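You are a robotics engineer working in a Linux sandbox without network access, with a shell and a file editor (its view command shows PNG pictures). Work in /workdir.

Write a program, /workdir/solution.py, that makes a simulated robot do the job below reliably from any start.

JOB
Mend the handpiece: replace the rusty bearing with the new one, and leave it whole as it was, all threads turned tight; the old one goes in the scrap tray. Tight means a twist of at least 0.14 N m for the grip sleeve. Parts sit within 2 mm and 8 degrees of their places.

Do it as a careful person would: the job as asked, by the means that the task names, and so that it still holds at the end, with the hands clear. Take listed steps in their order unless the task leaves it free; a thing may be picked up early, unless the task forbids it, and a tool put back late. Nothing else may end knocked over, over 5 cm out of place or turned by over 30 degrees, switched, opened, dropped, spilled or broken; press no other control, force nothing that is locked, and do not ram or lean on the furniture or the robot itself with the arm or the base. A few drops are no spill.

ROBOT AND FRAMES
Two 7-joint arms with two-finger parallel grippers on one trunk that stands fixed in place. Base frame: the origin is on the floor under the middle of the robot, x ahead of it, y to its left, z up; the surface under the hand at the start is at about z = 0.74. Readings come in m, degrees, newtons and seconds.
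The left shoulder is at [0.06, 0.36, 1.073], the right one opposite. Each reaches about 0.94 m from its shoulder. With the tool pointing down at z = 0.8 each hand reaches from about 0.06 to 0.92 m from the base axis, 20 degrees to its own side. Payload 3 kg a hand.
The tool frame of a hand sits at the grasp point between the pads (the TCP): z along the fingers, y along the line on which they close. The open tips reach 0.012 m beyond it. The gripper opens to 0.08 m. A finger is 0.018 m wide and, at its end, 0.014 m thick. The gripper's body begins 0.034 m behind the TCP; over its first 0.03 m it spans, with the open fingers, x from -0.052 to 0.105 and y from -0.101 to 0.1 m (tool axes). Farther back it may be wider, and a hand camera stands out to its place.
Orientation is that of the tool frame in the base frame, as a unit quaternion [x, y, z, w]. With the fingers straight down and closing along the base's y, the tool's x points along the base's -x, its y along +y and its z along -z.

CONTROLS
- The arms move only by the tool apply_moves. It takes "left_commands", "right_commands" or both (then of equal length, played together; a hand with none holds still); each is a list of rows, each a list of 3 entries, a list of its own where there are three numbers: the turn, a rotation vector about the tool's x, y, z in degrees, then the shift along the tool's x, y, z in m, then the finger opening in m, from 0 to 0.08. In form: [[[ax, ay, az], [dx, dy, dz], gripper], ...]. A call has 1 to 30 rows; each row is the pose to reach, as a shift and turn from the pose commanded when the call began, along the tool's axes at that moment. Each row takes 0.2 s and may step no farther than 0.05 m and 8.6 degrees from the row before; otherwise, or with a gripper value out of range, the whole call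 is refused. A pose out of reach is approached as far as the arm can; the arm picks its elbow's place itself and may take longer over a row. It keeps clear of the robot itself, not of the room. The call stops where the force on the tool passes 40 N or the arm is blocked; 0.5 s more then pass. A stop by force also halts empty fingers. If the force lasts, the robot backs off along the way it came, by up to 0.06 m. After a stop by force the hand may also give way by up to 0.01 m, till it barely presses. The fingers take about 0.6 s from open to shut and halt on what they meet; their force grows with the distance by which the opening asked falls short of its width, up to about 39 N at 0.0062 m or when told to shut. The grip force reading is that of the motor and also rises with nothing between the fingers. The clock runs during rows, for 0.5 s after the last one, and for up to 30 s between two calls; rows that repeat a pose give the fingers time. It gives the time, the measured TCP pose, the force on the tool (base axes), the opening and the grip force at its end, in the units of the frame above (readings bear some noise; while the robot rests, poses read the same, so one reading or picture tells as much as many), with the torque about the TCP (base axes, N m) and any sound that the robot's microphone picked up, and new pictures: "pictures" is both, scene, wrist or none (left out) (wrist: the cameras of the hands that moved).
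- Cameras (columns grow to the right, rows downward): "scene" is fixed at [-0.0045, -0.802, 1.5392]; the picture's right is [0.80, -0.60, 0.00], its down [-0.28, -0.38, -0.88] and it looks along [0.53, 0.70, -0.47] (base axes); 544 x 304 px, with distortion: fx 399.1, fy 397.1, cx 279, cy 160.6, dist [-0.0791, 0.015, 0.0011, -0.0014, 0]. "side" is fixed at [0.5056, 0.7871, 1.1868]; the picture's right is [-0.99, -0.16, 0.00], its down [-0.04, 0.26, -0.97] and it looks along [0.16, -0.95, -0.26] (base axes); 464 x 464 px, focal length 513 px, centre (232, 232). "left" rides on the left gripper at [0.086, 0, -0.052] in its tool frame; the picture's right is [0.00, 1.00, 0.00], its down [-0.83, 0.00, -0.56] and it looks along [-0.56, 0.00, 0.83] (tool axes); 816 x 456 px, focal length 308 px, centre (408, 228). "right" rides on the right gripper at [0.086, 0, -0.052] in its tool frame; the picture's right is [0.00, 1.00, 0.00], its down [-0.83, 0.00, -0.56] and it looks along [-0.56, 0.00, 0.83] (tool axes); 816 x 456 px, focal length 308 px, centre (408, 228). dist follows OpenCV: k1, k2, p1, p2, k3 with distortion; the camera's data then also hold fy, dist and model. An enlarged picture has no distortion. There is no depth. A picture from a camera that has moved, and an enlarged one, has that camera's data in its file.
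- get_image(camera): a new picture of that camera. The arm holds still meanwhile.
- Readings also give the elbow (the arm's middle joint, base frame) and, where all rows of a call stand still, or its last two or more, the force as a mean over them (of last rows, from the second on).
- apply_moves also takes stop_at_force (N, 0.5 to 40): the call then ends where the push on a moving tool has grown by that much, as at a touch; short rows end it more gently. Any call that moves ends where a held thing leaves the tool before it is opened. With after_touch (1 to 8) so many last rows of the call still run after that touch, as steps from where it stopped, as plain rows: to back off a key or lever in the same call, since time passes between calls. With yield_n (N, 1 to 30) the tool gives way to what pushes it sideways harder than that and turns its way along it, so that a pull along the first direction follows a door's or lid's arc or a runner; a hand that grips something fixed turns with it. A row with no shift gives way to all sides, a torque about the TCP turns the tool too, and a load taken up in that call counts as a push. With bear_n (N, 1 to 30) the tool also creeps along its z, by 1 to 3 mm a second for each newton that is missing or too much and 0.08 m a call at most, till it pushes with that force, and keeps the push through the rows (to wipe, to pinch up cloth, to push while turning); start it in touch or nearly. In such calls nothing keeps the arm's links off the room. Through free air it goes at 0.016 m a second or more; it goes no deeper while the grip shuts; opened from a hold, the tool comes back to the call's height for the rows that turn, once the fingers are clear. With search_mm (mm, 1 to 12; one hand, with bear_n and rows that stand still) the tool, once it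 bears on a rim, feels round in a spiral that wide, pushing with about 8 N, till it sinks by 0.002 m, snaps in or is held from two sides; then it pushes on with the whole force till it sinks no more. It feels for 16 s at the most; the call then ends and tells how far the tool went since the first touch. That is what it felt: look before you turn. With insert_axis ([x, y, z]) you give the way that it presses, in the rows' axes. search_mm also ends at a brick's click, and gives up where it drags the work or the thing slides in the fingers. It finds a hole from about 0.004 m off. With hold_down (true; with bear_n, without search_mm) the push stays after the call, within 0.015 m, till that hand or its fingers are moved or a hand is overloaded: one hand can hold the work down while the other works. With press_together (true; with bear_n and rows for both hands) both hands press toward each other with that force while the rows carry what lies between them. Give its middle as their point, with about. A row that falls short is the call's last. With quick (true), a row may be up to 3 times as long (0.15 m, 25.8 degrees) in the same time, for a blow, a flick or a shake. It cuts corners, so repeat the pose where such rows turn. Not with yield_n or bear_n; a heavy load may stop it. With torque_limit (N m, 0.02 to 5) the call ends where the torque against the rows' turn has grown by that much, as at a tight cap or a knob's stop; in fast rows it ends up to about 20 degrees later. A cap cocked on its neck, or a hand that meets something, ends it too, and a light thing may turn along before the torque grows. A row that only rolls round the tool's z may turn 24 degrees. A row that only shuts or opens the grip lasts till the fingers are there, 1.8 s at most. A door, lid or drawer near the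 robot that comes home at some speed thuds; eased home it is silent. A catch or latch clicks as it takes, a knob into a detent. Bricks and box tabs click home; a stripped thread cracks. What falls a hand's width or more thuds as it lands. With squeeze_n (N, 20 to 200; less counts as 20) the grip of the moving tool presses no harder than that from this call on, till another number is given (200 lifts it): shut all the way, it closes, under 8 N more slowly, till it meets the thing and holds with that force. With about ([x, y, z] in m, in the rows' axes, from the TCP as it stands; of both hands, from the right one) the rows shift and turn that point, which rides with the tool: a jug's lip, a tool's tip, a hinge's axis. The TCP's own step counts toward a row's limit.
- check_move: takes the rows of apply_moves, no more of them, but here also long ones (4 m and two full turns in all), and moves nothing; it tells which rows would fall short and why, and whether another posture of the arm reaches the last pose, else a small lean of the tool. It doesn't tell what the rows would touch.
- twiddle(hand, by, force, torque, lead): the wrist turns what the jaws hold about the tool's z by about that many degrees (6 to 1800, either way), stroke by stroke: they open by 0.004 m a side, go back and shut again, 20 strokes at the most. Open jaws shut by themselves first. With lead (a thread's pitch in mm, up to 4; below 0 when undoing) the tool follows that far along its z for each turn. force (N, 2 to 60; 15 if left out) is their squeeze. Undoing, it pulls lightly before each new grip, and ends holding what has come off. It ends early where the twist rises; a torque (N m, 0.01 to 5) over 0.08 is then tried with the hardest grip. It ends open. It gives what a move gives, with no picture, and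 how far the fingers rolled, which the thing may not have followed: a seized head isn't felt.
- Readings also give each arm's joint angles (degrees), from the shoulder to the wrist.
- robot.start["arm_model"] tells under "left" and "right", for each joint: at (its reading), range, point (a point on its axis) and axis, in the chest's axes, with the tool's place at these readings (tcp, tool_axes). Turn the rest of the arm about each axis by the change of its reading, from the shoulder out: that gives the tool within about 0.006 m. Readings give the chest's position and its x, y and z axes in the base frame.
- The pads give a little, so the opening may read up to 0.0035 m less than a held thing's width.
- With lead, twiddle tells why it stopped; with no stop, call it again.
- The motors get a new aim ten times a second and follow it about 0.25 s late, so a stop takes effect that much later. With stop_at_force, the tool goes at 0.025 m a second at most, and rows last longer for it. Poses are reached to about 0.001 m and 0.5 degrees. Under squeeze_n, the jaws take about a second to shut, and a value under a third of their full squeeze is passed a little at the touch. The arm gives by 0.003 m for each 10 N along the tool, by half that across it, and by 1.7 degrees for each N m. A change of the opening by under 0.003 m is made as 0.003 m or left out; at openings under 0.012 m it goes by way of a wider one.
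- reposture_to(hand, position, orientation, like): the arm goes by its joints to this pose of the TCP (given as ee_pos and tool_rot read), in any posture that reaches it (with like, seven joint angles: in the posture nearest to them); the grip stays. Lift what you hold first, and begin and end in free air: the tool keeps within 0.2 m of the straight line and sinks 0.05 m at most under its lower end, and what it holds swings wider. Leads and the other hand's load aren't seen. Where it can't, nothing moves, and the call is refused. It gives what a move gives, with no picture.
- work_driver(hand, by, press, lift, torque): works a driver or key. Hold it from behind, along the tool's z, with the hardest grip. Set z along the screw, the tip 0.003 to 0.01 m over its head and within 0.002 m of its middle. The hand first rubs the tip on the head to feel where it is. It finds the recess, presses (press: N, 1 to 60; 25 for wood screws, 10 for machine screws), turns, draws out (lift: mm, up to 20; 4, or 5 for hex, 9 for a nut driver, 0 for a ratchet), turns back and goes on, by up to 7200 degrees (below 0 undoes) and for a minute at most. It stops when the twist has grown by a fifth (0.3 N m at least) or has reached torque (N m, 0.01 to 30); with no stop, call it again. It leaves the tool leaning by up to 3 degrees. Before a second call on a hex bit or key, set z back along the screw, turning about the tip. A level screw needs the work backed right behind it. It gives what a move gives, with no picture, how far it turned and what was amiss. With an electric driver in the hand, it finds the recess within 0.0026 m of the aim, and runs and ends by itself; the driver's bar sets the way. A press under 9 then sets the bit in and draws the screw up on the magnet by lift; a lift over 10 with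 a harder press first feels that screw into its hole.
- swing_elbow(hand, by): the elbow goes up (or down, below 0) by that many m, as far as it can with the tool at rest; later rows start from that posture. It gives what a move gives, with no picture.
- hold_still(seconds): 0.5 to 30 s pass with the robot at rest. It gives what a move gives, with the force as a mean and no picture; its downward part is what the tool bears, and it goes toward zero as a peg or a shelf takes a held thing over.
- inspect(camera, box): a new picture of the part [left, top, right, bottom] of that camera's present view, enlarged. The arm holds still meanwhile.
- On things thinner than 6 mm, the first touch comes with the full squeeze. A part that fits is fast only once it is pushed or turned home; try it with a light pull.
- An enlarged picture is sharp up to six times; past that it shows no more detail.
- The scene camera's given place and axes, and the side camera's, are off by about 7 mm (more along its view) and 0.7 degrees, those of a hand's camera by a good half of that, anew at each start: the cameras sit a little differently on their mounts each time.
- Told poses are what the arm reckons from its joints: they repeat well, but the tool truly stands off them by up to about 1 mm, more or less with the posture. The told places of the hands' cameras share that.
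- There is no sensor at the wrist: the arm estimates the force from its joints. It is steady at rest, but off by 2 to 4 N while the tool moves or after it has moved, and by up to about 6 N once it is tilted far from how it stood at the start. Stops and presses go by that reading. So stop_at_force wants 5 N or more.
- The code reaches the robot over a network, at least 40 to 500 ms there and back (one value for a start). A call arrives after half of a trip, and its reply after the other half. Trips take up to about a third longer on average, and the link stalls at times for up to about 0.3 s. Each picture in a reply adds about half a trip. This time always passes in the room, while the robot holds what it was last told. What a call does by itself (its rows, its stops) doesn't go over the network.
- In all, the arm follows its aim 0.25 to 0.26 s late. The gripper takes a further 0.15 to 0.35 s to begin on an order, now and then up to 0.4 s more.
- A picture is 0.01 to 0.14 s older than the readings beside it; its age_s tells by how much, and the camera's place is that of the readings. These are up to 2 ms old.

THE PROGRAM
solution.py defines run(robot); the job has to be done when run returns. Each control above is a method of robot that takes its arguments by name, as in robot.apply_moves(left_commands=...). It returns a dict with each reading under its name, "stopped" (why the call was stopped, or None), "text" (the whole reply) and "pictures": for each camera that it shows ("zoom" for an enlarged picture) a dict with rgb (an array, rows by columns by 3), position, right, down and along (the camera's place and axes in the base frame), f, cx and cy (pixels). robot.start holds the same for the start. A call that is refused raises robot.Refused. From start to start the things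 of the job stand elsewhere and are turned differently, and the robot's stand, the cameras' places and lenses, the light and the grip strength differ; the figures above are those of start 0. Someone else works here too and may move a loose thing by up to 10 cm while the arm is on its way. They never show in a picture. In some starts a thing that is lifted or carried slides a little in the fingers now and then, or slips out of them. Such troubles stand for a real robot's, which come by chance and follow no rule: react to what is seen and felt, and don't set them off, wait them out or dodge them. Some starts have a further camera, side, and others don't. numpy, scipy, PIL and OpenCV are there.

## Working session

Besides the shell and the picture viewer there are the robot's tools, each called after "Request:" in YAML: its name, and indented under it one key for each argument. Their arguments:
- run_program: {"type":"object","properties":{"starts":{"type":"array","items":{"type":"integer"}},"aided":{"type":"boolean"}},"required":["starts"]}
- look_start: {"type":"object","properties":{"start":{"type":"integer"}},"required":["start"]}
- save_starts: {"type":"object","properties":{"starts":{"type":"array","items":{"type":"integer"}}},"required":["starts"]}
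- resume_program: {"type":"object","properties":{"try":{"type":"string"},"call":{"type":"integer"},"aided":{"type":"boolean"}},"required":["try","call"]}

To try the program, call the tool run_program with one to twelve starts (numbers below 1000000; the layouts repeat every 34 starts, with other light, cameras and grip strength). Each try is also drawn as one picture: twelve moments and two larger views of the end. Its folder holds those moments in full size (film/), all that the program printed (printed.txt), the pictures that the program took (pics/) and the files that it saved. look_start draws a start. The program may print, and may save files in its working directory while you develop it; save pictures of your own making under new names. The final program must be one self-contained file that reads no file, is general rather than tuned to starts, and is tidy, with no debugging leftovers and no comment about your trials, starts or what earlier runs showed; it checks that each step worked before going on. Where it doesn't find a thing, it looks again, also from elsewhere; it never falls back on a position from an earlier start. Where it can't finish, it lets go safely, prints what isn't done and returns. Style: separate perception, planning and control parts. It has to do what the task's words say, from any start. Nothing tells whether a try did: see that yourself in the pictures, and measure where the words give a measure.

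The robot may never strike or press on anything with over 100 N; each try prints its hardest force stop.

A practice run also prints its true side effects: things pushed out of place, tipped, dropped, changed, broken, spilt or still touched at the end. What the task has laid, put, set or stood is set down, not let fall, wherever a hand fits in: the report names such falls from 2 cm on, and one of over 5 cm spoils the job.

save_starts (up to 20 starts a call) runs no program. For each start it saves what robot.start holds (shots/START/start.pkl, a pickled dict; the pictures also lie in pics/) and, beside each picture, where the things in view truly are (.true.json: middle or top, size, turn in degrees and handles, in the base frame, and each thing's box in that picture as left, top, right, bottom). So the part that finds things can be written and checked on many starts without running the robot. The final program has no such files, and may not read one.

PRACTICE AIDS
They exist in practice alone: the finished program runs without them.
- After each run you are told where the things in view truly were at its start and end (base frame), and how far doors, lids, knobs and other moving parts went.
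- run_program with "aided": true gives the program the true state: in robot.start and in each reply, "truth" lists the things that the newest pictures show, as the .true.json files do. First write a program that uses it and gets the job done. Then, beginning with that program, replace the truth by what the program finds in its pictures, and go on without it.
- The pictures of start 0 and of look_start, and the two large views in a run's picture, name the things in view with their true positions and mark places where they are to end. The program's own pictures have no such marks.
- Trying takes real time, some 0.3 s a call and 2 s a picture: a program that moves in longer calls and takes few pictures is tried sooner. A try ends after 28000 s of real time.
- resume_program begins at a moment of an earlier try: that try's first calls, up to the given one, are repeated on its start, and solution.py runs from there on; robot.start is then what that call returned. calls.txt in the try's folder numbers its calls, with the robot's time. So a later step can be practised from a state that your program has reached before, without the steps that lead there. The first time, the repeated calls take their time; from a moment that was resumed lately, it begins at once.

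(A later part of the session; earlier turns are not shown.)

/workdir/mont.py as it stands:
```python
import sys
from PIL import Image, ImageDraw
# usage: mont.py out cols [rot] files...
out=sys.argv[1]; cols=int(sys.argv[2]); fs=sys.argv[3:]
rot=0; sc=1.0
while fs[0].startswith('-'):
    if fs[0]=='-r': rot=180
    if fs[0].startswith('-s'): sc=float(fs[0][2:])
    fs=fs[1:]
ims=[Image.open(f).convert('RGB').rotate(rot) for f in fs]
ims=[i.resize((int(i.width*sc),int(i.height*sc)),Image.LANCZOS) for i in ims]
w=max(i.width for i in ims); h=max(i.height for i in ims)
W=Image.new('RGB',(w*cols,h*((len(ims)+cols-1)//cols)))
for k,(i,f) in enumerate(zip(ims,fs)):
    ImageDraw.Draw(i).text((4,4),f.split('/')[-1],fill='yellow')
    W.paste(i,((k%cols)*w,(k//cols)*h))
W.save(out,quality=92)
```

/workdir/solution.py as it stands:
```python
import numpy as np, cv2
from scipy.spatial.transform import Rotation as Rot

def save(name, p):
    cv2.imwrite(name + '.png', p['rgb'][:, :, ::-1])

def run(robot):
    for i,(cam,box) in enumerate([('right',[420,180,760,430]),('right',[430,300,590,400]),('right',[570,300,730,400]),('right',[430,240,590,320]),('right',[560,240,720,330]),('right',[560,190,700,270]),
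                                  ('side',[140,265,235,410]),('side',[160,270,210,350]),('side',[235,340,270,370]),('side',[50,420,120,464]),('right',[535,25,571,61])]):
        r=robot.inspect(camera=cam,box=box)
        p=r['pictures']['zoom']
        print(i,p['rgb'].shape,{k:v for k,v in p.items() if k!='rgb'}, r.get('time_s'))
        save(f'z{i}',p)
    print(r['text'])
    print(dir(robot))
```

```bash
cd /workdir; R=runs/003_start0; python3 mont.py v/a.jpg 2 -r $R/z{0,1,2,3,4,5}.png; python3 mont.py v/b.jpg 3 $R/z{6,7,8,9,10}.png
```

```text
(no output)
```

View /workdir/v/a.jpg

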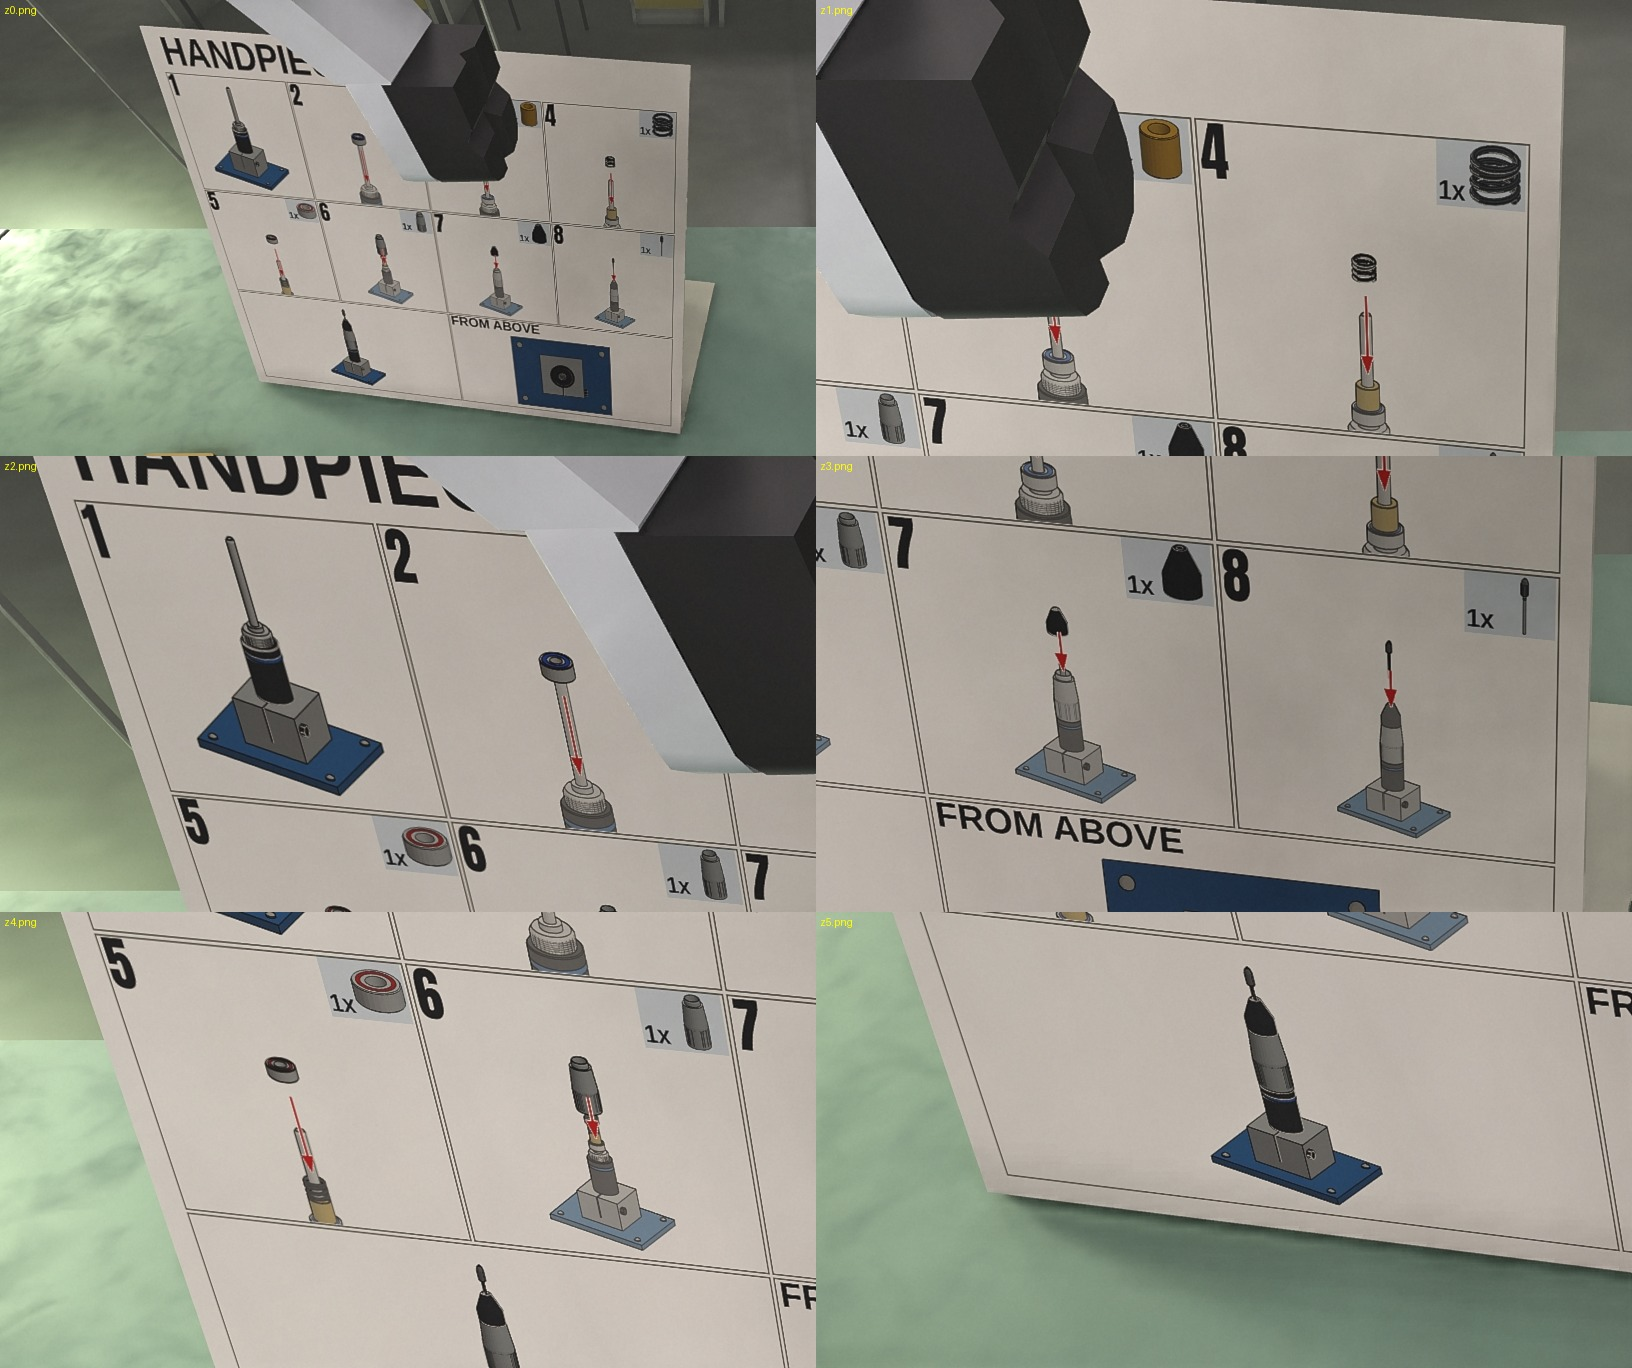

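View /workdir/v/b.jpg

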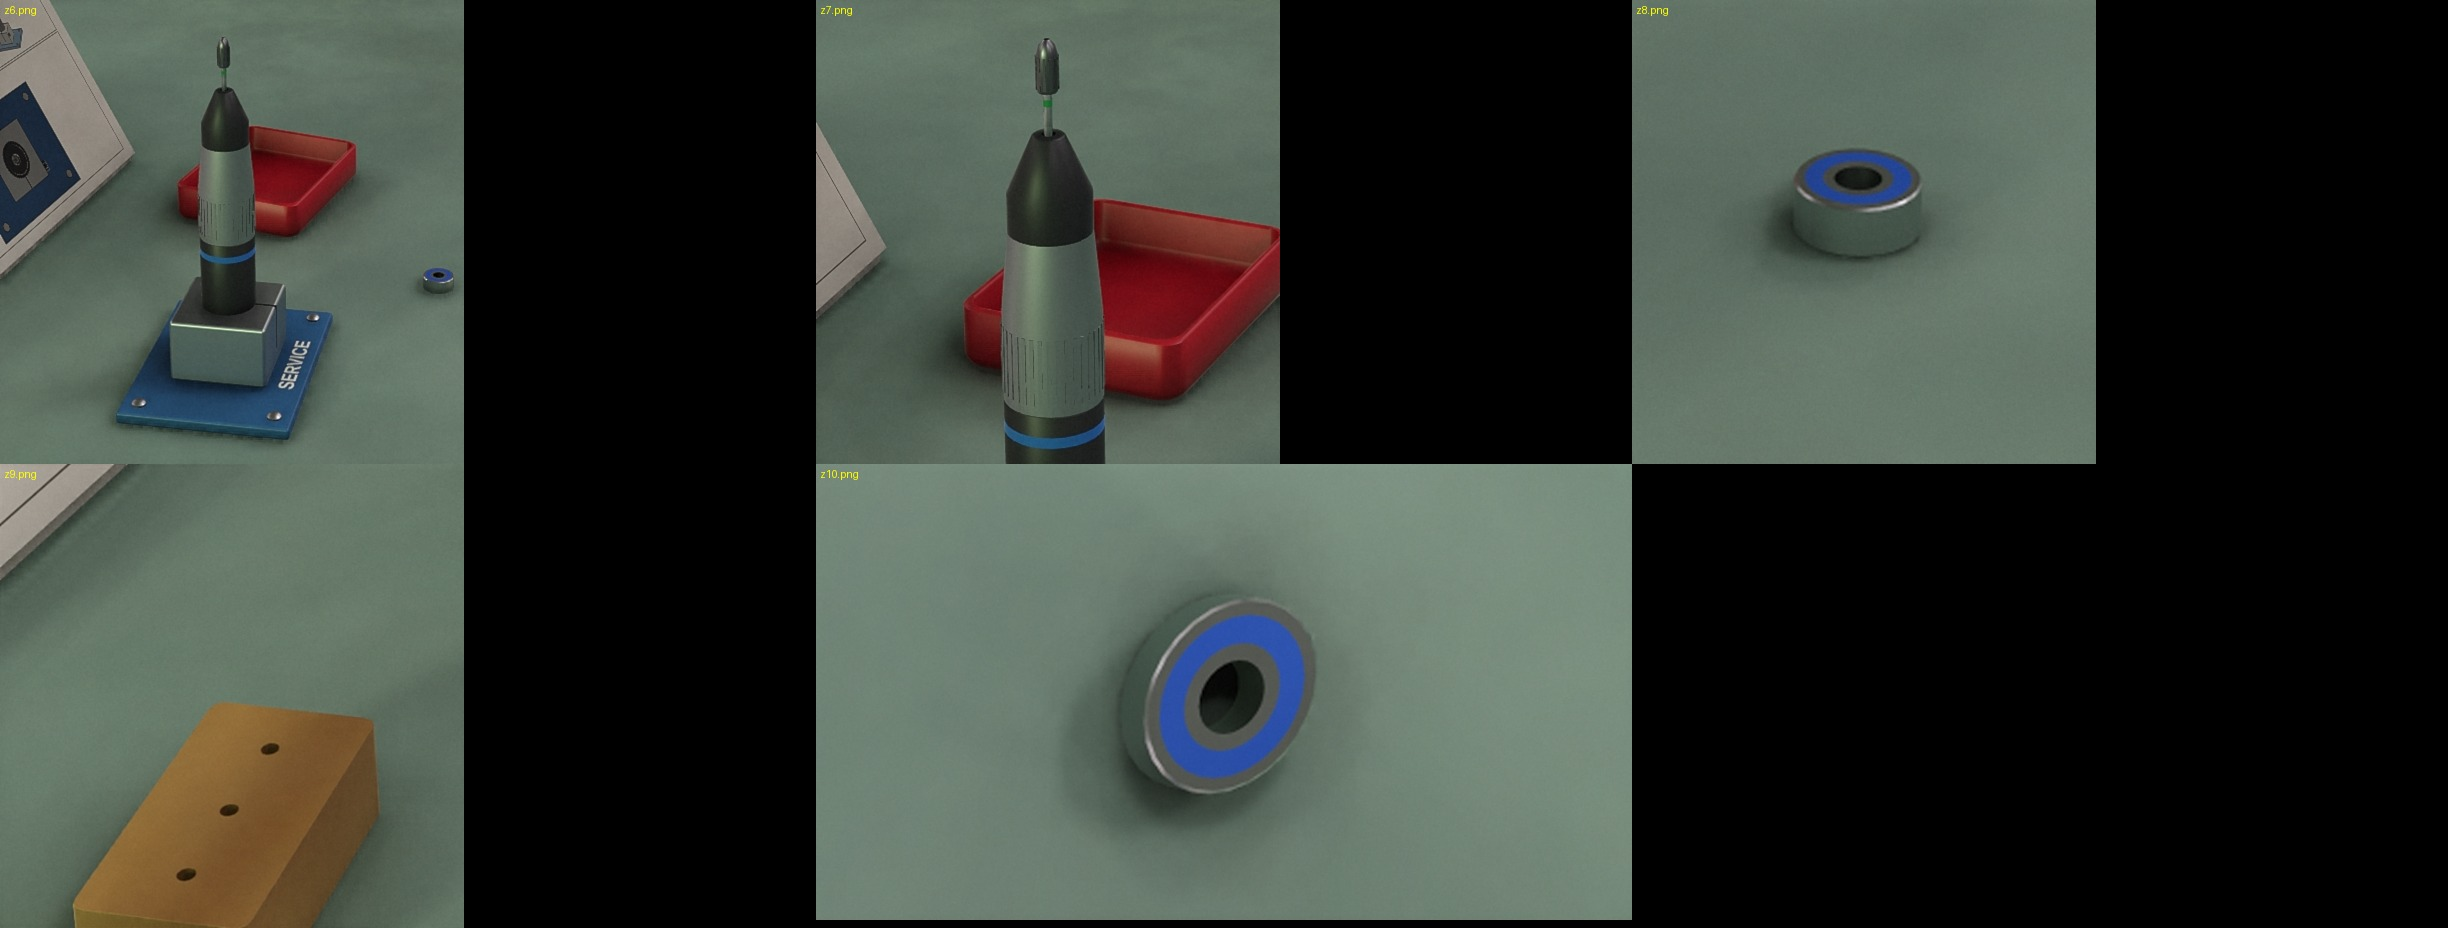

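```bash
cd /workdir; mkdir -p dev; cat > dev/base.py <<'E'
import numpy as np, cv2, json
from scipy.spatial.transform import Rotation as Rot
np.set_printoptions(precision=4, suppress=True, linewidth=160)
CAM = np.array([0.086, 0, -0.052])

def tool(az, tilt=0.0):
    """az: direction (deg) of the tool's x when it points down. tilt>0: camera goes up."""
    a = np.radians(az)
    x = np.array([np.cos(a), np.sin(a), 0]); z = np.array([0, 0, -1.0])
    R = np.column_stack([x, np.cross(z, x), z])
    return R @ Rot.from_euler('y', tilt, degrees=True).as_matrix()

class Hand:
    def __init__(s, robot, side):
        s.robot, s.side = robot, side
        s.take(robot.start); s.grip = s.r[side + '_width']
    def take(s, r):
        s.r = r; k = s.side
        s.p = np.array(r[k + '_ee_pos']); s.R = Rot.from_quat(r[k + '_tool_rot']).as_matrix()
        s.F = np.array(r[k + '_wrist_force']); s.T = np.array(r[k + '_wrist_torque']); s.w = r[k + '_width']
        s.q = np.array(r[k + '_joint angles'])
        return r
    def show(s, tag=''):
        r = s.r
        extra = [l for l in r['text'].split('\n') if not l.startswith(('left_', 'right_', 'chest', 'time_s'))]
        print(f"[{tag}] t={r['time_s']} p={s.p} z={s.R[:,2]} az={np.degrees(np.arctan2(-s.R[0,1],s.R[1,1])):.1f} F={s.F} T={s.T} w={s.w} g={r[s.side+'_grasp_force']} q7={s.q[6]} stop={r['stopped']}", extra)
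    def rows(s, rows, **kw):
        return s.take(s.robot.apply_moves(**{s.side + '_commands': rows}, **kw))
    def go(s, p=None, R=None, grip=None, step=0.03, astep=8.0, hold=0, **kw):
        p = s.p if p is None else np.array(p, float); R = s.R if R is None else R
        if grip is not None: s.grip = grip
        while True:
            d = s.R.T @ (p - s.p); rv = Rot.from_matrix(s.R.T @ R).as_rotvec(degrees=True)
            n = int(max(1, np.ceil(np.linalg.norm(d) / step), np.ceil(np.linalg.norm(rv) / astep)))
            m = min(n, 30 - hold)
            rows = [[list(rv * i / n), list(d * i / n), s.grip] for i in range(1, m + 1)]
            r = s.rows(rows + [rows[-1]] * hold, **kw)
            if m == n or r['stopped']: return r
    def go2(s, p=None, R=None, **kw):
        s.go(p, R, **kw); return s.go(p, R)
    def jaws(s, w, n=4, **kw):
        s.grip = w
        return s.rows([[[0, 0, 0], [0, 0, 0], w]] * n, **kw)
    def look_at(s, target, cam_pos, up=(0, 0, 1), cam_on_top=False):
        al = np.array(target) - cam_pos; al /= np.linalg.norm(al)
        right = np.cross(al, up); right /= np.linalg.norm(right)
        if not cam_on_top: right = -right
        down = np.cross(al, right)
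        C = np.column_stack([right, down, al])
        Ct = np.array([[0, 1, 0], [-0.8263, 0, -0.5633], [-0.5633, 0, 0.8263]]).T
        R = C @ Ct.T
        return np.array(cam_pos) - R @ CAM, R
    def campic(s):
        return s.robot.get_image(camera=s.side)['pictures'][s.side]
    def project(s, P):
        c = s.p + s.R @ CAM; Ct = np.array([[0, 1, 0], [-0.8263, 0, -0.5633], [-0.5633, 0, 0.8263]]).T
        v = (s.R @ Ct).T @ (np.array(P) - c)
        return np.array([408 + 308.3 * v[0] / v[2], 228 + 308.3 * v[1] / v[2]]), v[2]
    def zoom(s, P, size, name):
        (u, v), d = s.project(P); h = max(38, 308.3 * size / d / 2); w = h * 816 / 456
        u = np.clip(u, w, 816 - w); v = np.clip(v, h, 456 - h)
        r = s.robot.inspect(camera=s.side, box=[int(u - w), int(v - h), int(u + w), int(v + h)])
        save(name, r['pictures']['zoom']); return r

def save(name, p):
    cv2.imwrite(name + '.png', p['rgb'][:, :, ::-1])
    json.dump({k: np.asarray(v).tolist() for k, v in p.items() if k != 'rgb'}, open(name + '.json', 'w'))

def truth(r, names=None):
    t = r.get('truth')
    if t is None: print('no truth'); return
    for x in (t['things'] if isinstance(t, dict) else t):
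        if 'centre' in x and (names is None or any(n in x['name'] for n in names)):
            print('   ', x['name'], x['centre'], x['size'], 'yaw', x['yaw'], 'tilt', x['tilt'], x['foot_top_z'])
E
cat > dev/mk.sh <<'E'
#!/bin/bash
cat /workdir/dev/base.py /dev/stdin > /workdir/solution.py
E
chmod +x dev/mk.sh
dev/mk.sh <<'E'
def run(robot):
    L, Rr = Hand(robot, 'left'), Hand(robot, 'right')
    print(robot.start['truth'])
    H = np.array([0.69, 0.07, 0.0])
    p, R = Rr.look_at(H + [0, 0, 0.9], H + [-0.03, -0.25, 0.96])
    print(p, R)
    Rr.go2(p, R); Rr.show('observer')
    L.go2(H + [0, 0, 0.98], tool(180)); L.show('above')
    save('a0', Rr.campic()); save('a1', L.campic())
    Rr.zoom(H + [0, 0, 0.98], 0.2, 'a2')
    L.go2(H + [0, 0, 0.98], tool(270)); L.show('above')
    Rr.zoom(H + [0, 0, 0.98], 0.2, 'a3')
    L.go2(H + [0, 0, 0.98], tool(180)); L.show('above')
    L.go2(H + [0, 0, 0.935], tool(180), grip=0.02); L.show('above')
    r = L.zoom(H + [0, 0, 0.92], 0.06, 'a4'); truth(r)
    Rr.zoom(H + [0, 0, 0.92], 0.06, 'a5')
    L.go2(H + [0, 0, 0.914], tool(180), grip=0.02); L.show('at')
    L.jaws(0.0, 6, squeeze_n=30); L.show('shut')
    for i in range(6):
        L.go(L.p + [0, 0, 0.002], hold=2); L.show('pull')
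    L.go(L.p + [0, 0, 0.02], step=0.004); L.show('pull')
    r = L.zoom(H + [0, 0, 0.92], 0.07, 'a6'); truth(r)
    Rr.zoom(H + [0, 0, 0.92], 0.07, 'a7')
E
```

```text
(no output)
```

Request:
run_program:
  starts: [0]
  aided: true

```text
start 0: the program ran to its end; ended at 35 s after 28 calls; force stops 0; side effects: hp bur is still touched; picture: runs/004_start0/film.png
truly, at the start (base frame, m): bearing middle [0.598, -0.032, 0.743], turned -76.0 degrees; grip sleeve middle [0.69, 0.07, 0.842], turned -90.0 degrees; nose cone middle [0.69, 0.07, 0.877], turned -90.0 degrees; grinding bur middle [0.69, 0.07, 0.892], turned -90.0 degrees; scrap tray top [0.715, -0.128, 0.744], turned 78.0 degrees; scrap tray middle [0.715, -0.128, 0.751], turned 78.0 degrees
truly, at the end (base frame, m): bearing middle [0.598, -0.032, 0.743], turned -76.0 degrees; grip sleeve middle [0.69, 0.07, 0.842], turned -90.0 degrees; nose cone middle [0.69, 0.07, 0.877], turned -90.0 degrees; grinding bur middle [0.69, 0.07, 0.924], turned -91.0 degrees; scrap tray top [0.715, -0.128, 0.744], turned 78.0 degrees; scrap tray middle [0.715, -0.128, 0.751], turned 78.0 degrees; leaflet middle [0.937, 0.03, 0.873], turned -98.0 degrees; bur block middle [0.77, 0.27, 0.75], turned -90.0 degrees
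z=[ 0.    -0.002 -1.   ] az=0.2 F=[ 1.   0.2 -1.2] T=[-0.09  0.14 -0.08] w=0.0202 g=0.0 q7=28.4 stop=None ["left joints allow a turn about the tool's z of: [260.0, -100.0]"]
[shut] t=24.8 p=[0.6896 0.0695 0.9142] z=[ 0.    -0.002 -1.   ] az=0.2 F=[ 1.   0.  -1.2] T=[-0.09  0.13 -0.08] w=0.0048 g=30.1 q7=28.4 stop=None ["left joints allow a turn about the tool's z of: [260.0, -100.0]"]
[pull] t=26.0 p=[0.6896 0.0696 0.9142] z=[ 0.    -0.002 -1.   ] az=0.2 F=[ 1.3 -0.2 -6.4] T=[-0.1   0.12 -0.08] w=0.0048 g=30.9 q7=28.4 stop=None ["left joints allow a turn about the tool's z of: [260.0, -100.0]"]
[pull] t=27.5 p=[0.69   0.0698 0.9186] z=[ 0.002 -0.002 -1.   ] az=0.2 F=[ 1.1 -1.9 -2.4] T=[ 0.14 -0.02 -0.2 ] w=0.0048 g=30.5 q7=28.4 stop=None ["left joints allow a turn about the tool's z of: [260.0, -100.0]", 'heard: pop']
[pull] t=28.8 p=[0.6898 0.0695 0.9199] z=[ 0.  0. -1.] az=0.2 F=[ 0.  -2.1 -2.6] T=[ 0.09  0.04 -0.18] w=0.0048 g=30.2 q7=28.4 stop=None ["left joints allow a turn about the tool's z of: [260.0, -100.0]"]
[pull] t=30.1 p=[0.6898 0.0695 0.922 ] z=[ 0.    -0.002 -1.   ] az=0.2 F=[ 0.4 -1.4 -2.4] T=[ 0.01  0.1  -0.25] w=0.0048 g=30.1 q7=28.3 stop=None ["left joints allow a turn about the tool's z of: [260.0, -100.0]"]
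[pull] t=31.4 p=[0.6899 0.0698 0.9239] z=[ 0.    -0.002 -1.   ] az=0.2 F=[-0.2 -1.5 -2.2] T=[ 0.07 -0.01 -0.25] w=0.0048 g=30.5 q7=28.3 stop=None ["left joints allow a turn about the tool's z of: [260.0, -100.0]"]
[pull] t=32.7 p=[0.6899 0.0697 0.9259] z=[ 0.    -0.002 -1.   ] az=0.2 F=[-1.  -2.3 -2.8] T=[ 0.26 -0.05 -0.18] w=0.0048 g=30.9 q7=28.3 stop=None ["left joints allow a turn about the tool's z of: [260.0, -100.0]"]
[pull] t=34.6 p=[0.6901 0.0696 0.9457] z=[ 0.    -0.002 -1.   ] az=0.2 F=[ 0.3  0.1 -2.4] T=[-0.16  0.05 -0.2 ] w=0.0048 g=31.0 q7=28.1 stop=None ["left joints allow a turn about the tool's z of: [260.0, -100.0]"]
    bearing [0.598, -0.032, 0.743] [0.017, 0.017, 0.007] yaw -76.0 tilt 0 [0.74, 0.747]
    grip sleeve [0.69, 0.07, 0.842] [0.027, 0.027, 0.054] yaw -90.0 tilt 0 [0.815, 0.869]
    nose cone [0.69, 0.07, 0.877] [0.023, 0.023, 0.027] yaw -90.0 tilt 0 [0.863, 0.89]
    grinding bur [0.69, 0.07, 0.924] [0.006, 0.006, 0.048] yaw -91.0 tilt 1 [0.9, 0.948]
    scrap tray [0.715, -0.128, 0.751] [0.1, 0.08, 0.022] yaw 78.0 tilt 0 [0.74, 0.762]
    leaflet [0.937, 0.03, 0.873] [0.42, 0.193, 0.265] yaw -98.0 tilt 0 [0.74, 1.005]
    bur block [0.77, 0.27, 0.75] [0.06, 0.034, 0.02] yaw -90.0 tilt 0 [0.74, 0.76]
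```

```bash
cd /workdir; R=runs/004_start0; head -8 $R/printed.txt | cut -c1-260 | tail -7; python3 mont.py v/a.jpg 2 $R/a{0,1,2,3,4,5,6,7}.png
```

```text
[ 0.6717 -0.0821  0.9794] [[-0.0881 -0.9929  0.0802]
 [-0.7342  0.1191  0.6684]
 [-0.6732  0.     -0.7395]]
[observer] t=4.0 p=[ 0.6715 -0.0819  0.9799] z=[ 0.0793  0.6692 -0.7389] az=83.2 F=[ 1.8  1.8 -0.2] T=[-0.23 -0.16  0.23] w=0.08 g=0.1 q7=-101.6 stop=None ["right joints allow a turn about the tool's z of: [220.0, -170.0]"]
[above] t=7.8 p=[0.6901 0.0704 0.9794] z=[-0.002 -0.002 -1.   ] az=0.0 F=[-0.2  0.   1.9] T=[-0.03  0.01 -0.09] w=0.08 g=0.2 q7=27.9 stop=None ["left joints allow a turn about the tool's z of: [260.0, -100.0]"]
[above] t=12.7 p=[0.6899 0.07   0.9804] z=[-0.0028  0.     -1.    ] az=89.8 F=[ 1.1 -0.3 -1.1] T=[ 0.01  0.16 -0.17] w=0.08 g=0.1 q7=112.9 stop=None ["left joints allow a turn about the tool's z of: [350.0, -10.0]"]
[above] t=17.2 p=[0.6899 0.0696 0.9801] z=[ 0.002 -0.002 -1.   ] az=0.1 F=[-0.9 -0.2 -2. ] T=[ 0.06 -0.1  -0.18] w=0.08 g=0.1 q7=27.9 stop=None ["left joints allow a turn about the tool's z of: [260.0, -100.0]"]
```

View /workdir/v/a.jpg

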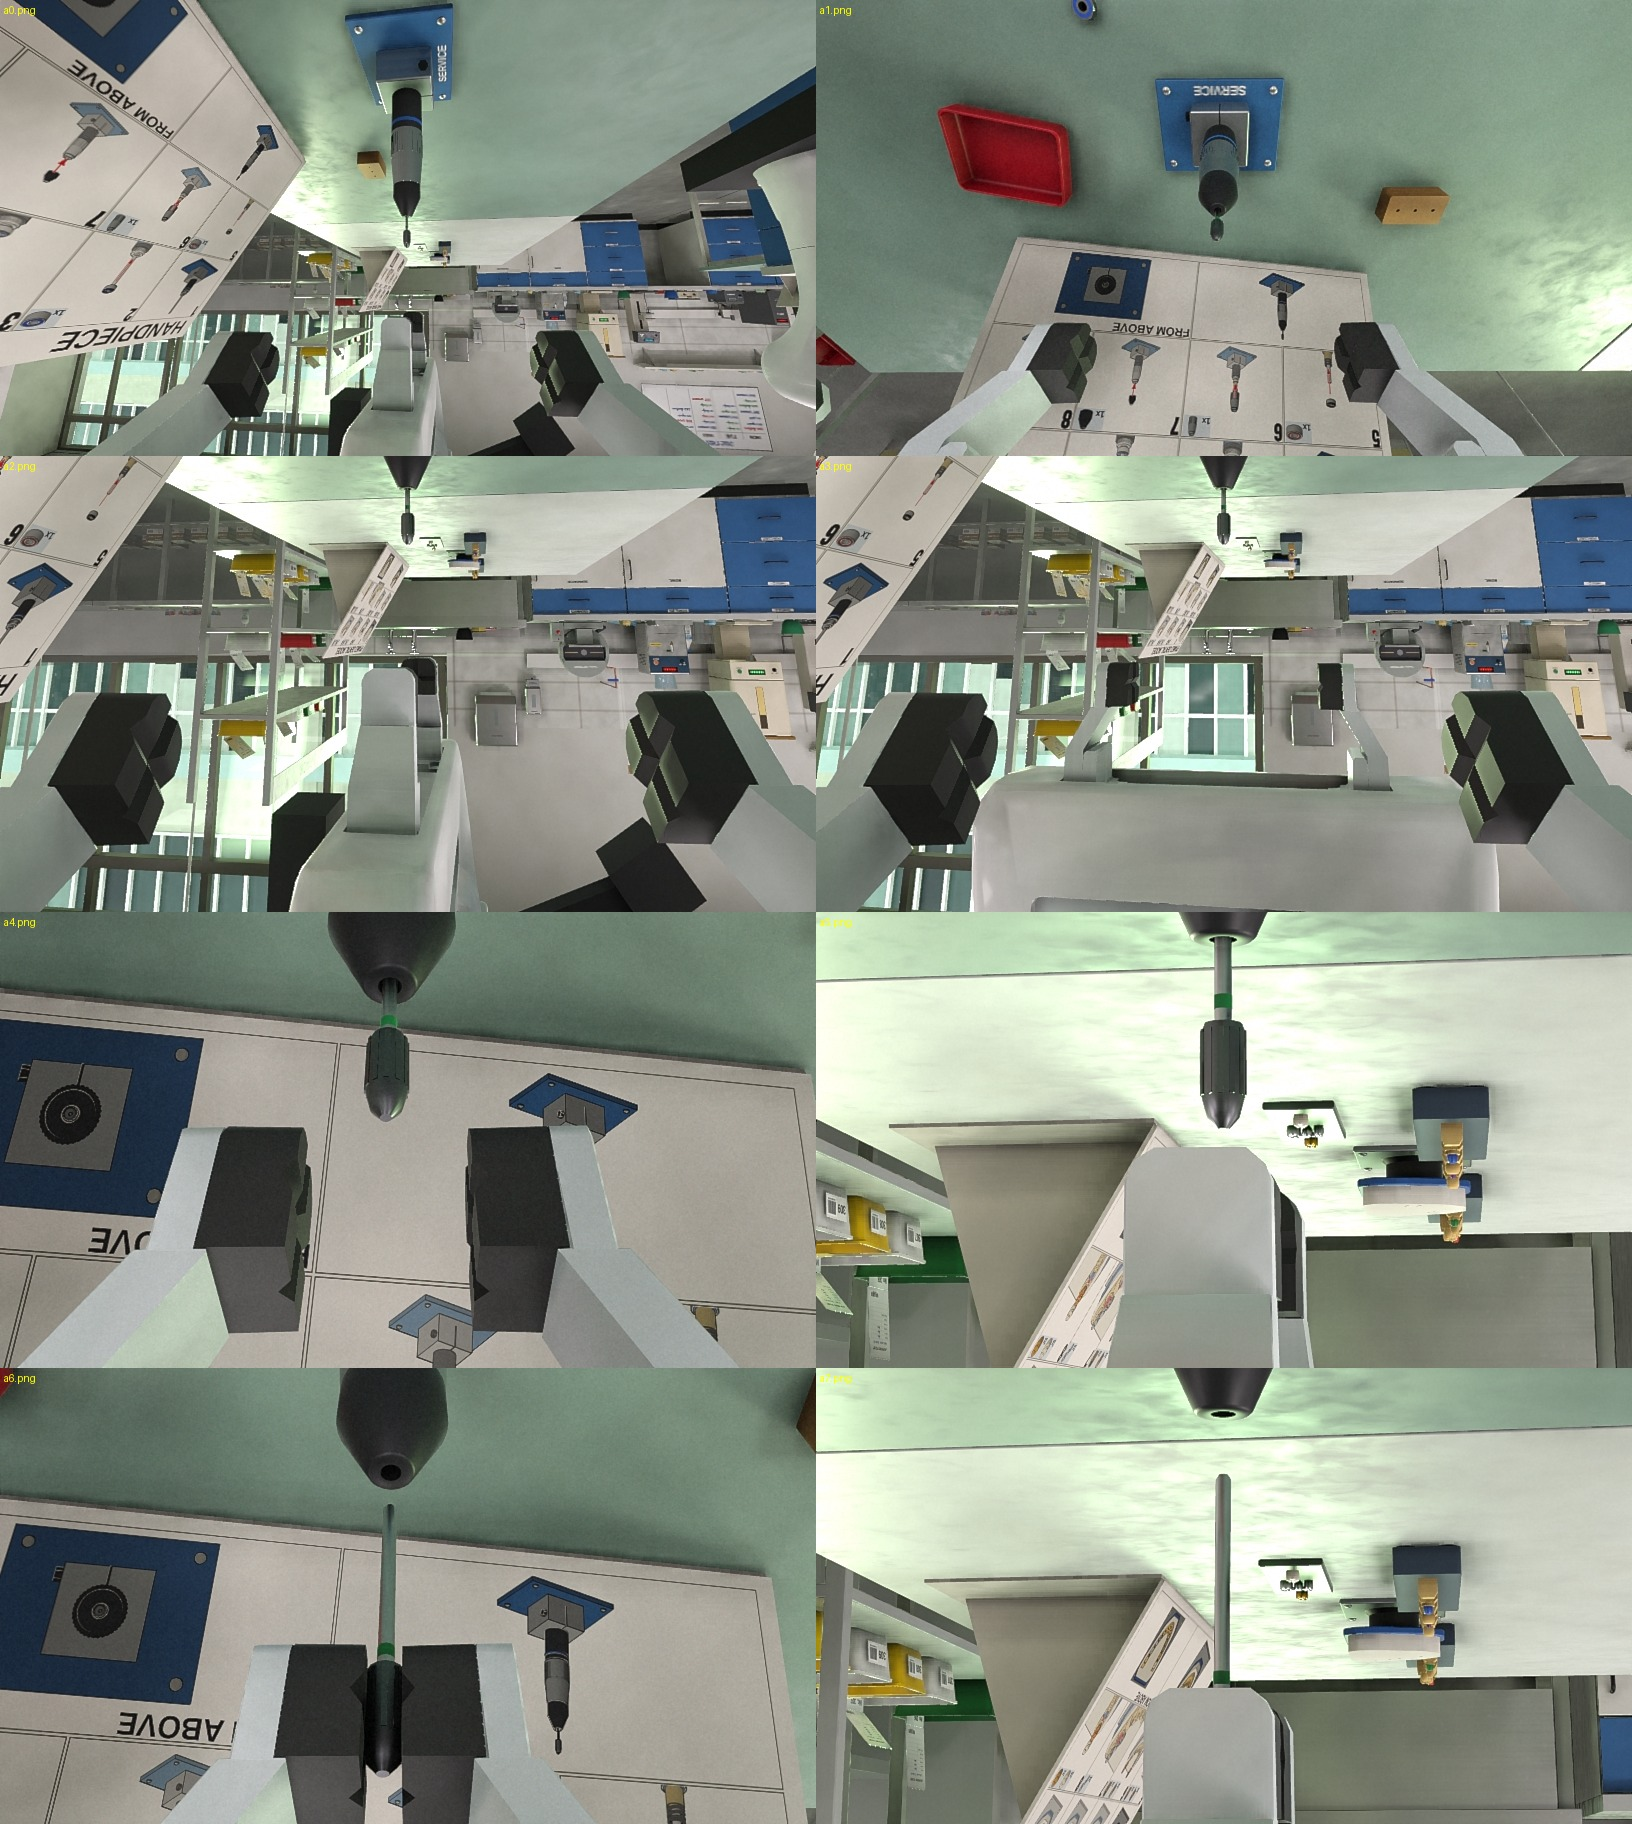

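```bash
cd /workdir; sed -i "s/if not l.startswith(('left_', 'right_', 'chest', 'time_s'))/if not l.startswith(('left_', 'right_', 'chest', 'time_s', 'left joints', 'right joints'))/" dev/base.py
dev/mk.sh <<'E'
def run(robot):
    L, Rr = Hand(robot, 'left'), Hand(robot, 'right')
E
tail -3 runs/004_start0/calls.txt
dev/mk.sh <<'E'
def run(robot):
    L, Rr = Hand(robot, 'left'), Hand(robot, 'right')
    L.grip = 0
    H = np.array([0.69, 0.07, 0.0]); B = np.array([0.77, 0.27, 0.0])
    L.go(B + [0, 0, 0.95], tool(180))
    L.go2(B + [0, 0, 0.81], tool(180)); L.show('over block')
    L.go2(B + [0, 0, 0.81], tool(180)); L.show('over block')
    r = L.zoom(B + [0, 0, 0.77], 0.05, 'b0'); truth(r, ['bur'])
    L.go(L.p - [0, 0, 0.025], step=0.002, stop_at_force=6); L.show('in')
    r = L.zoom(B + [0, 0, 0.77], 0.05, 'b1'); truth(r, ['bur'])
    L.jaws(0.03); L.go(L.p + [0, 0, 0.03]); L.show('out')
    r = L.zoom(B + [0, 0, 0.78], 0.06, 'b2'); truth(r, ['bur'])
    L.go(L.p + [0, 0, 0.13]); L.go(H + [0, 0, 0.93], grip=0.04)
    L.go2(H + [0, 0, 0.875], tool(180)); L.show('cone')
    Rr.zoom(H + [0, 0, 0.87], 0.06, 'b3')
    L.jaws(0.0, 6, squeeze_n=30); L.show('shut')
    for i in range(4):
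        L.go(R=L.R @ Rot.from_euler('z', -6, degrees=True).as_matrix(), astep=2, hold=2); L.show('turn')
    r = L.zoom(H + [0, 0, 0.87], 0.06, 'b4'); truth(r, ['cone', 'sleeve'])
    Rr.zoom(H + [0, 0, 0.87], 0.06, 'b5')
E
```

```text
26 34.6 s apply_moves
27 34.7 s inspect
28 35.1 s inspect
```

Request:
resume_program:
  try: "004_start0"
  call: 26
  aided: true

```text
start 0: the program ran to its end; ended at 66 s after 23 calls; force stops 0; side effects: hp nose is still touched; picture: runs/005_start0/film.png
truly, at the start (base frame, m): bearing middle [0.598, -0.032, 0.743], turned -76.0 degrees; grip sleeve middle [0.69, 0.07, 0.842], turned -90.0 degrees; nose cone middle [0.69, 0.07, 0.877], turned -90.0 degrees; grinding bur middle [0.69, 0.07, 0.892], turned -90.0 degrees; scrap tray top [0.715, -0.128, 0.744], turned 78.0 degrees; scrap tray middle [0.715, -0.128, 0.751], turned 78.0 degrees
truly, at the end (base frame, m): bearing middle [0.598, -0.032, 0.743], turned -76.0 degrees; grip sleeve middle [0.69, 0.07, 0.842], turned -90.0 degrees; nose cone middle [0.69, 0.07, 0.877], turned -66.0 degrees; grinding bur middle [0.771, 0.269, 0.769], turned -131.0 degrees; scrap tray top [0.715, -0.128, 0.744], turned 78.0 degrees; scrap tray middle [0.715, -0.128, 0.751], turned 78.0 degrees; leaflet middle [0.937, 0.03, 0.873], turned -98.0 degrees; bur block middle [0.77, 0.27, 0.75], turned -90.0 degrees
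3] z=[-0.006  0.004 -1.   ] az=0.1 F=[-0.5  1.  -1.3] T=[-0.16 -0.03 -0.15] w=0.005 g=30.3 q7=9.7 stop=None []
[over block] t=41.2 p=[0.7696 0.2699 0.8093] z=[-0.006  0.004 -1.   ] az=-0.3 F=[ 0.1  0.8 -2.3] T=[-0.09  0.09  0.02] w=0.005 g=30.3 q7=9.2 stop=None []
    grinding bur [0.77, 0.27, 0.787] [0.006, 0.006, 0.048] yaw -131.0 tilt 1 [0.763, 0.811]
    bur block [0.77, 0.27, 0.75] [0.06, 0.034, 0.02] yaw -90.0 tilt 0 [0.74, 0.76]
[in] t=44.6 p=[0.7703 0.2694 0.7912] z=[-0.006  0.004 -1.   ] az=-0.3 F=[ 0.8  0.5 -1.2] T=[-0.05  0.19 -0.09] w=0.005 g=30.9 q7=9.2 stop=stopped in row 12 (left hand): the force on the tool changed by as much as was asked; the commanded pose now lies on the row's line, as far along as the tool got ["stopped in row 12 (left hand): the force on the tool changed by as much as was asked; the commanded pose now lies on the row's line, as far along as the tool got"]
    grinding bur [0.77, 0.27, 0.769] [0.006, 0.006, 0.048] yaw -131.0 tilt 2 [0.745, 0.794]
    bur block [0.77, 0.27, 0.75] [0.06, 0.034, 0.02] yaw -90.0 tilt 0 [0.74, 0.76]
[out] t=48.0 p=[0.7697 0.2698 0.821 ] z=[-0.006  0.002 -1.   ] az=-0.3 F=[ 1.  -0.5  0.8] T=[ 0.16  0.22 -0.15] w=0.03 g=0.0 q7=9.1 stop=None []
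    grinding bur [0.771, 0.269, 0.769] [0.006, 0.006, 0.048] yaw -131.0 tilt 5 [0.745, 0.794]
    bur block [0.77, 0.27, 0.75] [0.06, 0.034, 0.02] yaw -90.0 tilt 0 [0.74, 0.76]
[cone] t=54.7 p=[0.6905 0.0703 0.8748] z=[ 0.004 -0.002 -1.   ] az=-0.2 F=[ 0.   1.  -3.6] T=[-0.16  0.09 -0.12] w=0.04 g=0.0 q7=27.8 stop=None []
[shut] t=57.7 p=[0.6905 0.0699 0.8748] z=[ 0.004 -0.002 -1.   ] az=-0.2 F=[ 0.5  0.9 -3.7] T=[-0.1   0.06 -0.15] w=0.0224 g=26.6 q7=27.8 stop=None []
[turn] t=59.6 p=[0.6907 0.0704 0.875 ] z=[ 0.0021 -0.0019 -1.    ] az=5.6 F=[ 1.9  0.2 -1.6] T=[-0.06  0.26 -0.18] w=0.0224 g=26.9 q7=33.1 stop=None ['heard: pop']
[turn] t=61.5 p=[0.6905 0.0701 0.875 ] z=[ 0.0024 -0.0038 -1.    ] az=12.0 F=[ 1.   0.2 -1.9] T=[ 0.06  0.13 -0.15] w=0.0223 g=26.7 q7=38.9 stop=None []
[turn] t=63.4 p=[0.6906 0.0704 0.875 ] z=[ 0.0026 -0.0036 -1.    ] az=17.7 F=[ 0.1 -0.5 -1. ] T=[ 0.07  0.17 -0.21] w=0.0223 g=26.9 q7=44.1 stop=None []
[turn] t=65.4 p=[0.6904 0.0701 0.8748] z=[ 0.0008 -0.0039 -1.    ] az=23.8 F=[ 1.4 -1.1  1.2] T=[ 0.2   0.16 -0.01] w=0.0223 g=27.1 q7=49.7 stop=None []
    grip sleeve [0.69, 0.07, 0.842] [0.027, 0.027, 0.054] yaw -90.0 tilt 0 [0.815, 0.869]
    nose cone [0.69, 0.07, 0.877] [0.023, 0.023, 0.027] yaw -66.0 tilt 0 [0.863, 0.89]
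```

```bash
cd /workdir; tail -4 runs/005_start0/calls.txt; sed -i "s/stop={r\['stopped'\]}\", extra)/stop={(r['stopped'] or '')[:70]}\", [e for e in extra if e != r['stopped']])/" dev/base.py
dev/mk.sh <<'E'
def run(robot):
    L, Rr = Hand(robot, 'left'), Hand(robot, 'right')
    L.grip = 0
    H = np.array([0.69, 0.07, 0.0]); B = np.array([0.77, 0.27, 0.0])
    L.go(L.p + [0, 0, 0.012], step=0.001, stop_at_force=6); L.show('pull')
    r = L.zoom(H + [0, 0, 0.87], 0.06, 'b4'); truth(r, ['cone', 'sleeve'])
    Rr.zoom(H + [0, 0, 0.87], 0.06, 'b5')
    if L.r['stopped']:
        L.go(L.p - [0, 0, 0.001]); L.show()
        L.take(robot.twiddle(hand='left', by=-1000, force=15, lead=-1.0)); L.show('tw')
        r = L.zoom(H + [0, 0, 0.87], 0.06, 'b6'); truth(r, ['cone', 'sleeve'])
        Rr.zoom(H + [0, 0, 0.87], 0.06, 'b7')
E
```

```text
46 63.4 s apply_moves
47 65.4 s apply_moves
48 65.6 s inspect
49 65.9 s inspect
```

Request:
resume_program:
  try: "005_start0"
  call: 47
  aided: true

```text
start 0: the program ran to its end; ended at 132 s after 7 calls; force stops 0; side effects: none; picture: runs/006_start0/film.png
truly, at the start (base frame, m): bearing middle [0.598, -0.032, 0.743], turned -76.0 degrees; grip sleeve middle [0.69, 0.07, 0.842], turned -90.0 degrees; nose cone middle [0.69, 0.07, 0.877], turned -90.0 degrees; grinding bur middle [0.69, 0.07, 0.892], turned -90.0 degrees; scrap tray top [0.715, -0.128, 0.744], turned 78.0 degrees; scrap tray middle [0.715, -0.128, 0.751], turned 78.0 degrees
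truly, at the end (base frame, m): bearing middle [0.598, -0.032, 0.743], turned -76.0 degrees; grip sleeve middle [0.69, 0.07, 0.844], turned 154.0 degrees; nose cone middle [0.69, 0.07, 0.878], turned -72.0 degrees; grinding bur middle [0.771, 0.269, 0.769], turned -92.0 degrees; scrap tray top [0.715, -0.128, 0.744], turned 78.0 degrees; scrap tray middle [0.715, -0.128, 0.751], turned 78.0 degrees; leaflet middle [0.937, 0.03, 0.873], turned -98.0 degrees; bur block middle [0.77, 0.27, 0.75], turned -90.0 degrees
[pull] t=66.1 p=[0.6901 0.0698 0.875 ] z=[ 0.0028 -0.0035 -1.    ] az=23.7 F=[2.3 0.4 2.2] T=[-0.08  0.23 -0.04] w=0.0224 g=26.9 q7=49.6 stop=stopped in row 2 (left hand): the force on the tool changed by as much ['heard: snap']
    grip sleeve [0.69, 0.07, 0.842] [0.027, 0.027, 0.054] yaw -90.0 tilt 0 [0.815, 0.869]
    nose cone [0.69, 0.07, 0.877] [0.023, 0.023, 0.027] yaw -66.0 tilt 0 [0.863, 0.89]
[] t=67.7 p=[0.6901 0.0698 0.875 ] z=[ 0.0008 -0.0039 -1.    ] az=23.7 F=[1.9 0.6 2.3] T=[-0.08  0.23 -0.03] w=0.0224 g=27.1 q7=49.6 stop= []
[tw] t=131.1 p=[0.6899 0.0698 0.8772] z=[ 0.0028  0.0001 -1.    ] az=93.6 F=[ 1.2 -0.4  0.2] T=[ 0.14  0.2  -0.17] w=0.0359 g=0.2 q7=112.0 stop= ['fingers rolled: -790.0', 'strokes: 7']
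    grip sleeve [0.69, 0.07, 0.844] [0.027, 0.027, 0.054] yaw 154.0 tilt 0 [0.817, 0.871]
    nose cone [0.69, 0.07, 0.878] [0.023, 0.023, 0.027] yaw -72.0 tilt 0 [0.865, 0.892]
```

```bash
cd /workdir; sed -n 34,43p runs/005_start0/calls.txt | tr '\n' ';'
dev/mk.sh <<'E'
def run(robot):
    L, Rr = Hand(robot, 'left'), Hand(robot, 'right')
    L.grip = 0.04
    H = np.array([0.69, 0.07, 0.0]); B = np.array([0.77, 0.27, 0.0])
    L.go2(H + [0, 0, 0.859], tool(180), stop_at_force=8); L.show('deep')
    Rr.zoom(H + [0, 0, 0.86], 0.09, 'c0')
    L.jaws(0.0, 6, squeeze_n=40); L.show('shut')
    L.zoom(H + [0, 0, 0.85], 0.07, 'c1')
    for i in range(8):
        L.go(L.p + [0,0,0.00025], R=L.R @ Rot.from_euler('z', -90, degrees=True).as_matrix(), astep=15); L.show('turn')
        if i==1:
            L.jaws(0.036); L.go(R=L.R @ Rot.from_euler('z', 180, degrees=True).as_matrix(), astep=8); L.jaws(0.0, 6); break
    r = L.zoom(H + [0, 0, 0.85], 0.07, 'c2'); truth(r, ['cone', 'sleeve'])
    L.take(robot.twiddle(hand='left', by=-1800, force=25, lead=-1.0)); L.show('tw')
    r = L.zoom(H + [0, 0, 0.85], 0.07, 'c3'); truth(r, ['cone', 'sleeve'])
    Rr.zoom(H + [0, 0, 0.84], 0.09, 'c4')
E
```

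```text
34 44.8 s inspect;35 46.8 s apply_moves;36 48.0 s apply_moves;37 48.2 s inspect;38 50.0 s apply_moves;39 52.2 s apply_moves;40 53.7 s apply_moves;41 54.7 s apply_moves;42 54.9 s inspect;43 57.7 s apply_moves;
```

Request:
resume_program:
  try: "005_start0"
  call: 41
  aided: true

```text
start 0: the program ran to its end; ended at 138 s after 14 calls; force stops 0; side effects: none; picture: runs/007_start0/film.png
truly, at the start (base frame, m): bearing middle [0.598, -0.032, 0.743], turned -76.0 degrees; grip sleeve middle [0.69, 0.07, 0.842], turned -90.0 degrees; nose cone middle [0.69, 0.07, 0.877], turned -90.0 degrees; grinding bur middle [0.69, 0.07, 0.892], turned -90.0 degrees; scrap tray top [0.715, -0.128, 0.744], turned 78.0 degrees; scrap tray middle [0.715, -0.128, 0.751], turned 78.0 degrees
truly, at the end (base frame, m): bearing middle [0.598, -0.032, 0.743], turned -76.0 degrees; grip sleeve middle [0.69, 0.07, 0.845], turned 176.0 degrees; nose cone middle [0.69, 0.07, 0.881], turned -179.0 degrees; grinding bur middle [0.771, 0.269, 0.769], turned -92.0 degrees; scrap tray top [0.715, -0.128, 0.744], turned 78.0 degrees; scrap tray middle [0.715, -0.128, 0.751], turned 78.0 degrees; bur block middle [0.77, 0.27, 0.75], turned -90.0 degrees; leaflet middle [0.937, 0.03, 0.873], turned -98.0 degrees
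[deep] t=56.5 p=[0.6898 0.0699 0.8589] z=[ 0.002 -0.002 -1.   ] az=0.2 F=[ 0.6  0.1 -1.1] T=[-0.1   0.14 -0.08] w=0.0398 g=0.1 q7=28.3 stop= []
[shut] t=59.1 p=[0.6898 0.0698 0.8591] z=[ 0.004 -0.002 -1.   ] az=-0.3 F=[ 0.6 -0.1 -0.9] T=[-0.08  0.13 -0.07] w=0.0244 g=38.3 q7=27.9 stop= []
[turn] t=61.5 p=[0.6899 0.07   0.8599] z=[ 0.  0. -1.] az=89.8 F=[ 0.9 -0.1  0.7] T=[ 0.15  0.33 -0.1 ] w=0.0228 g=38.9 q7=109.7 stop= []
[turn] t=63.6 p=[0.6899 0.0703 0.8604] z=[-0.0026 -0.0054 -1.    ] az=128.6 F=[0.  2.1 3.3] T=[ 0.    0.4  -0.08] w=0.0226 g=38.3 q7=118.8 stop= ['left hand out of reach, approached as far as the arm can: row 4 (row 4: joint 7 at its end (1 is at the shoulder); short by 0.0 m and 13.0 degrees)', 'heard: pop']
    grip sleeve [0.69, 0.07, 0.842] [0.027, 0.027, 0.054] yaw 16.0 tilt 0 [0.815, 0.869]
    nose cone [0.69, 0.07, 0.878] [0.023, 0.023, 0.027] yaw 21.0 tilt 0 [0.865, 0.892]
[tw] t=136.6 p=[0.6901 0.0696 0.8612] z=[ 0.0033 -0.0023 -1.    ] az=108.8 F=[0.9 2.3 0.8] T=[-0.29  0.11  0.  ] w=0.036 g=0.0 q7=118.6 stop= ['fingers rolled: -880.0', 'strokes: 5']
    grip sleeve [0.69, 0.07, 0.845] [0.027, 0.027, 0.054] yaw 176.0 tilt 0 [0.818, 0.872]
    nose cone [0.69, 0.07, 0.881] [0.023, 0.023, 0.027] yaw -179.0 tilt 0 [0.867, 0.894]
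```

```bash
cd /workdir; R=runs/007_start0; python3 mont.py v/a.jpg 2 -r $R/c{0,1,3,4}.png
```

```text
(no output)
```

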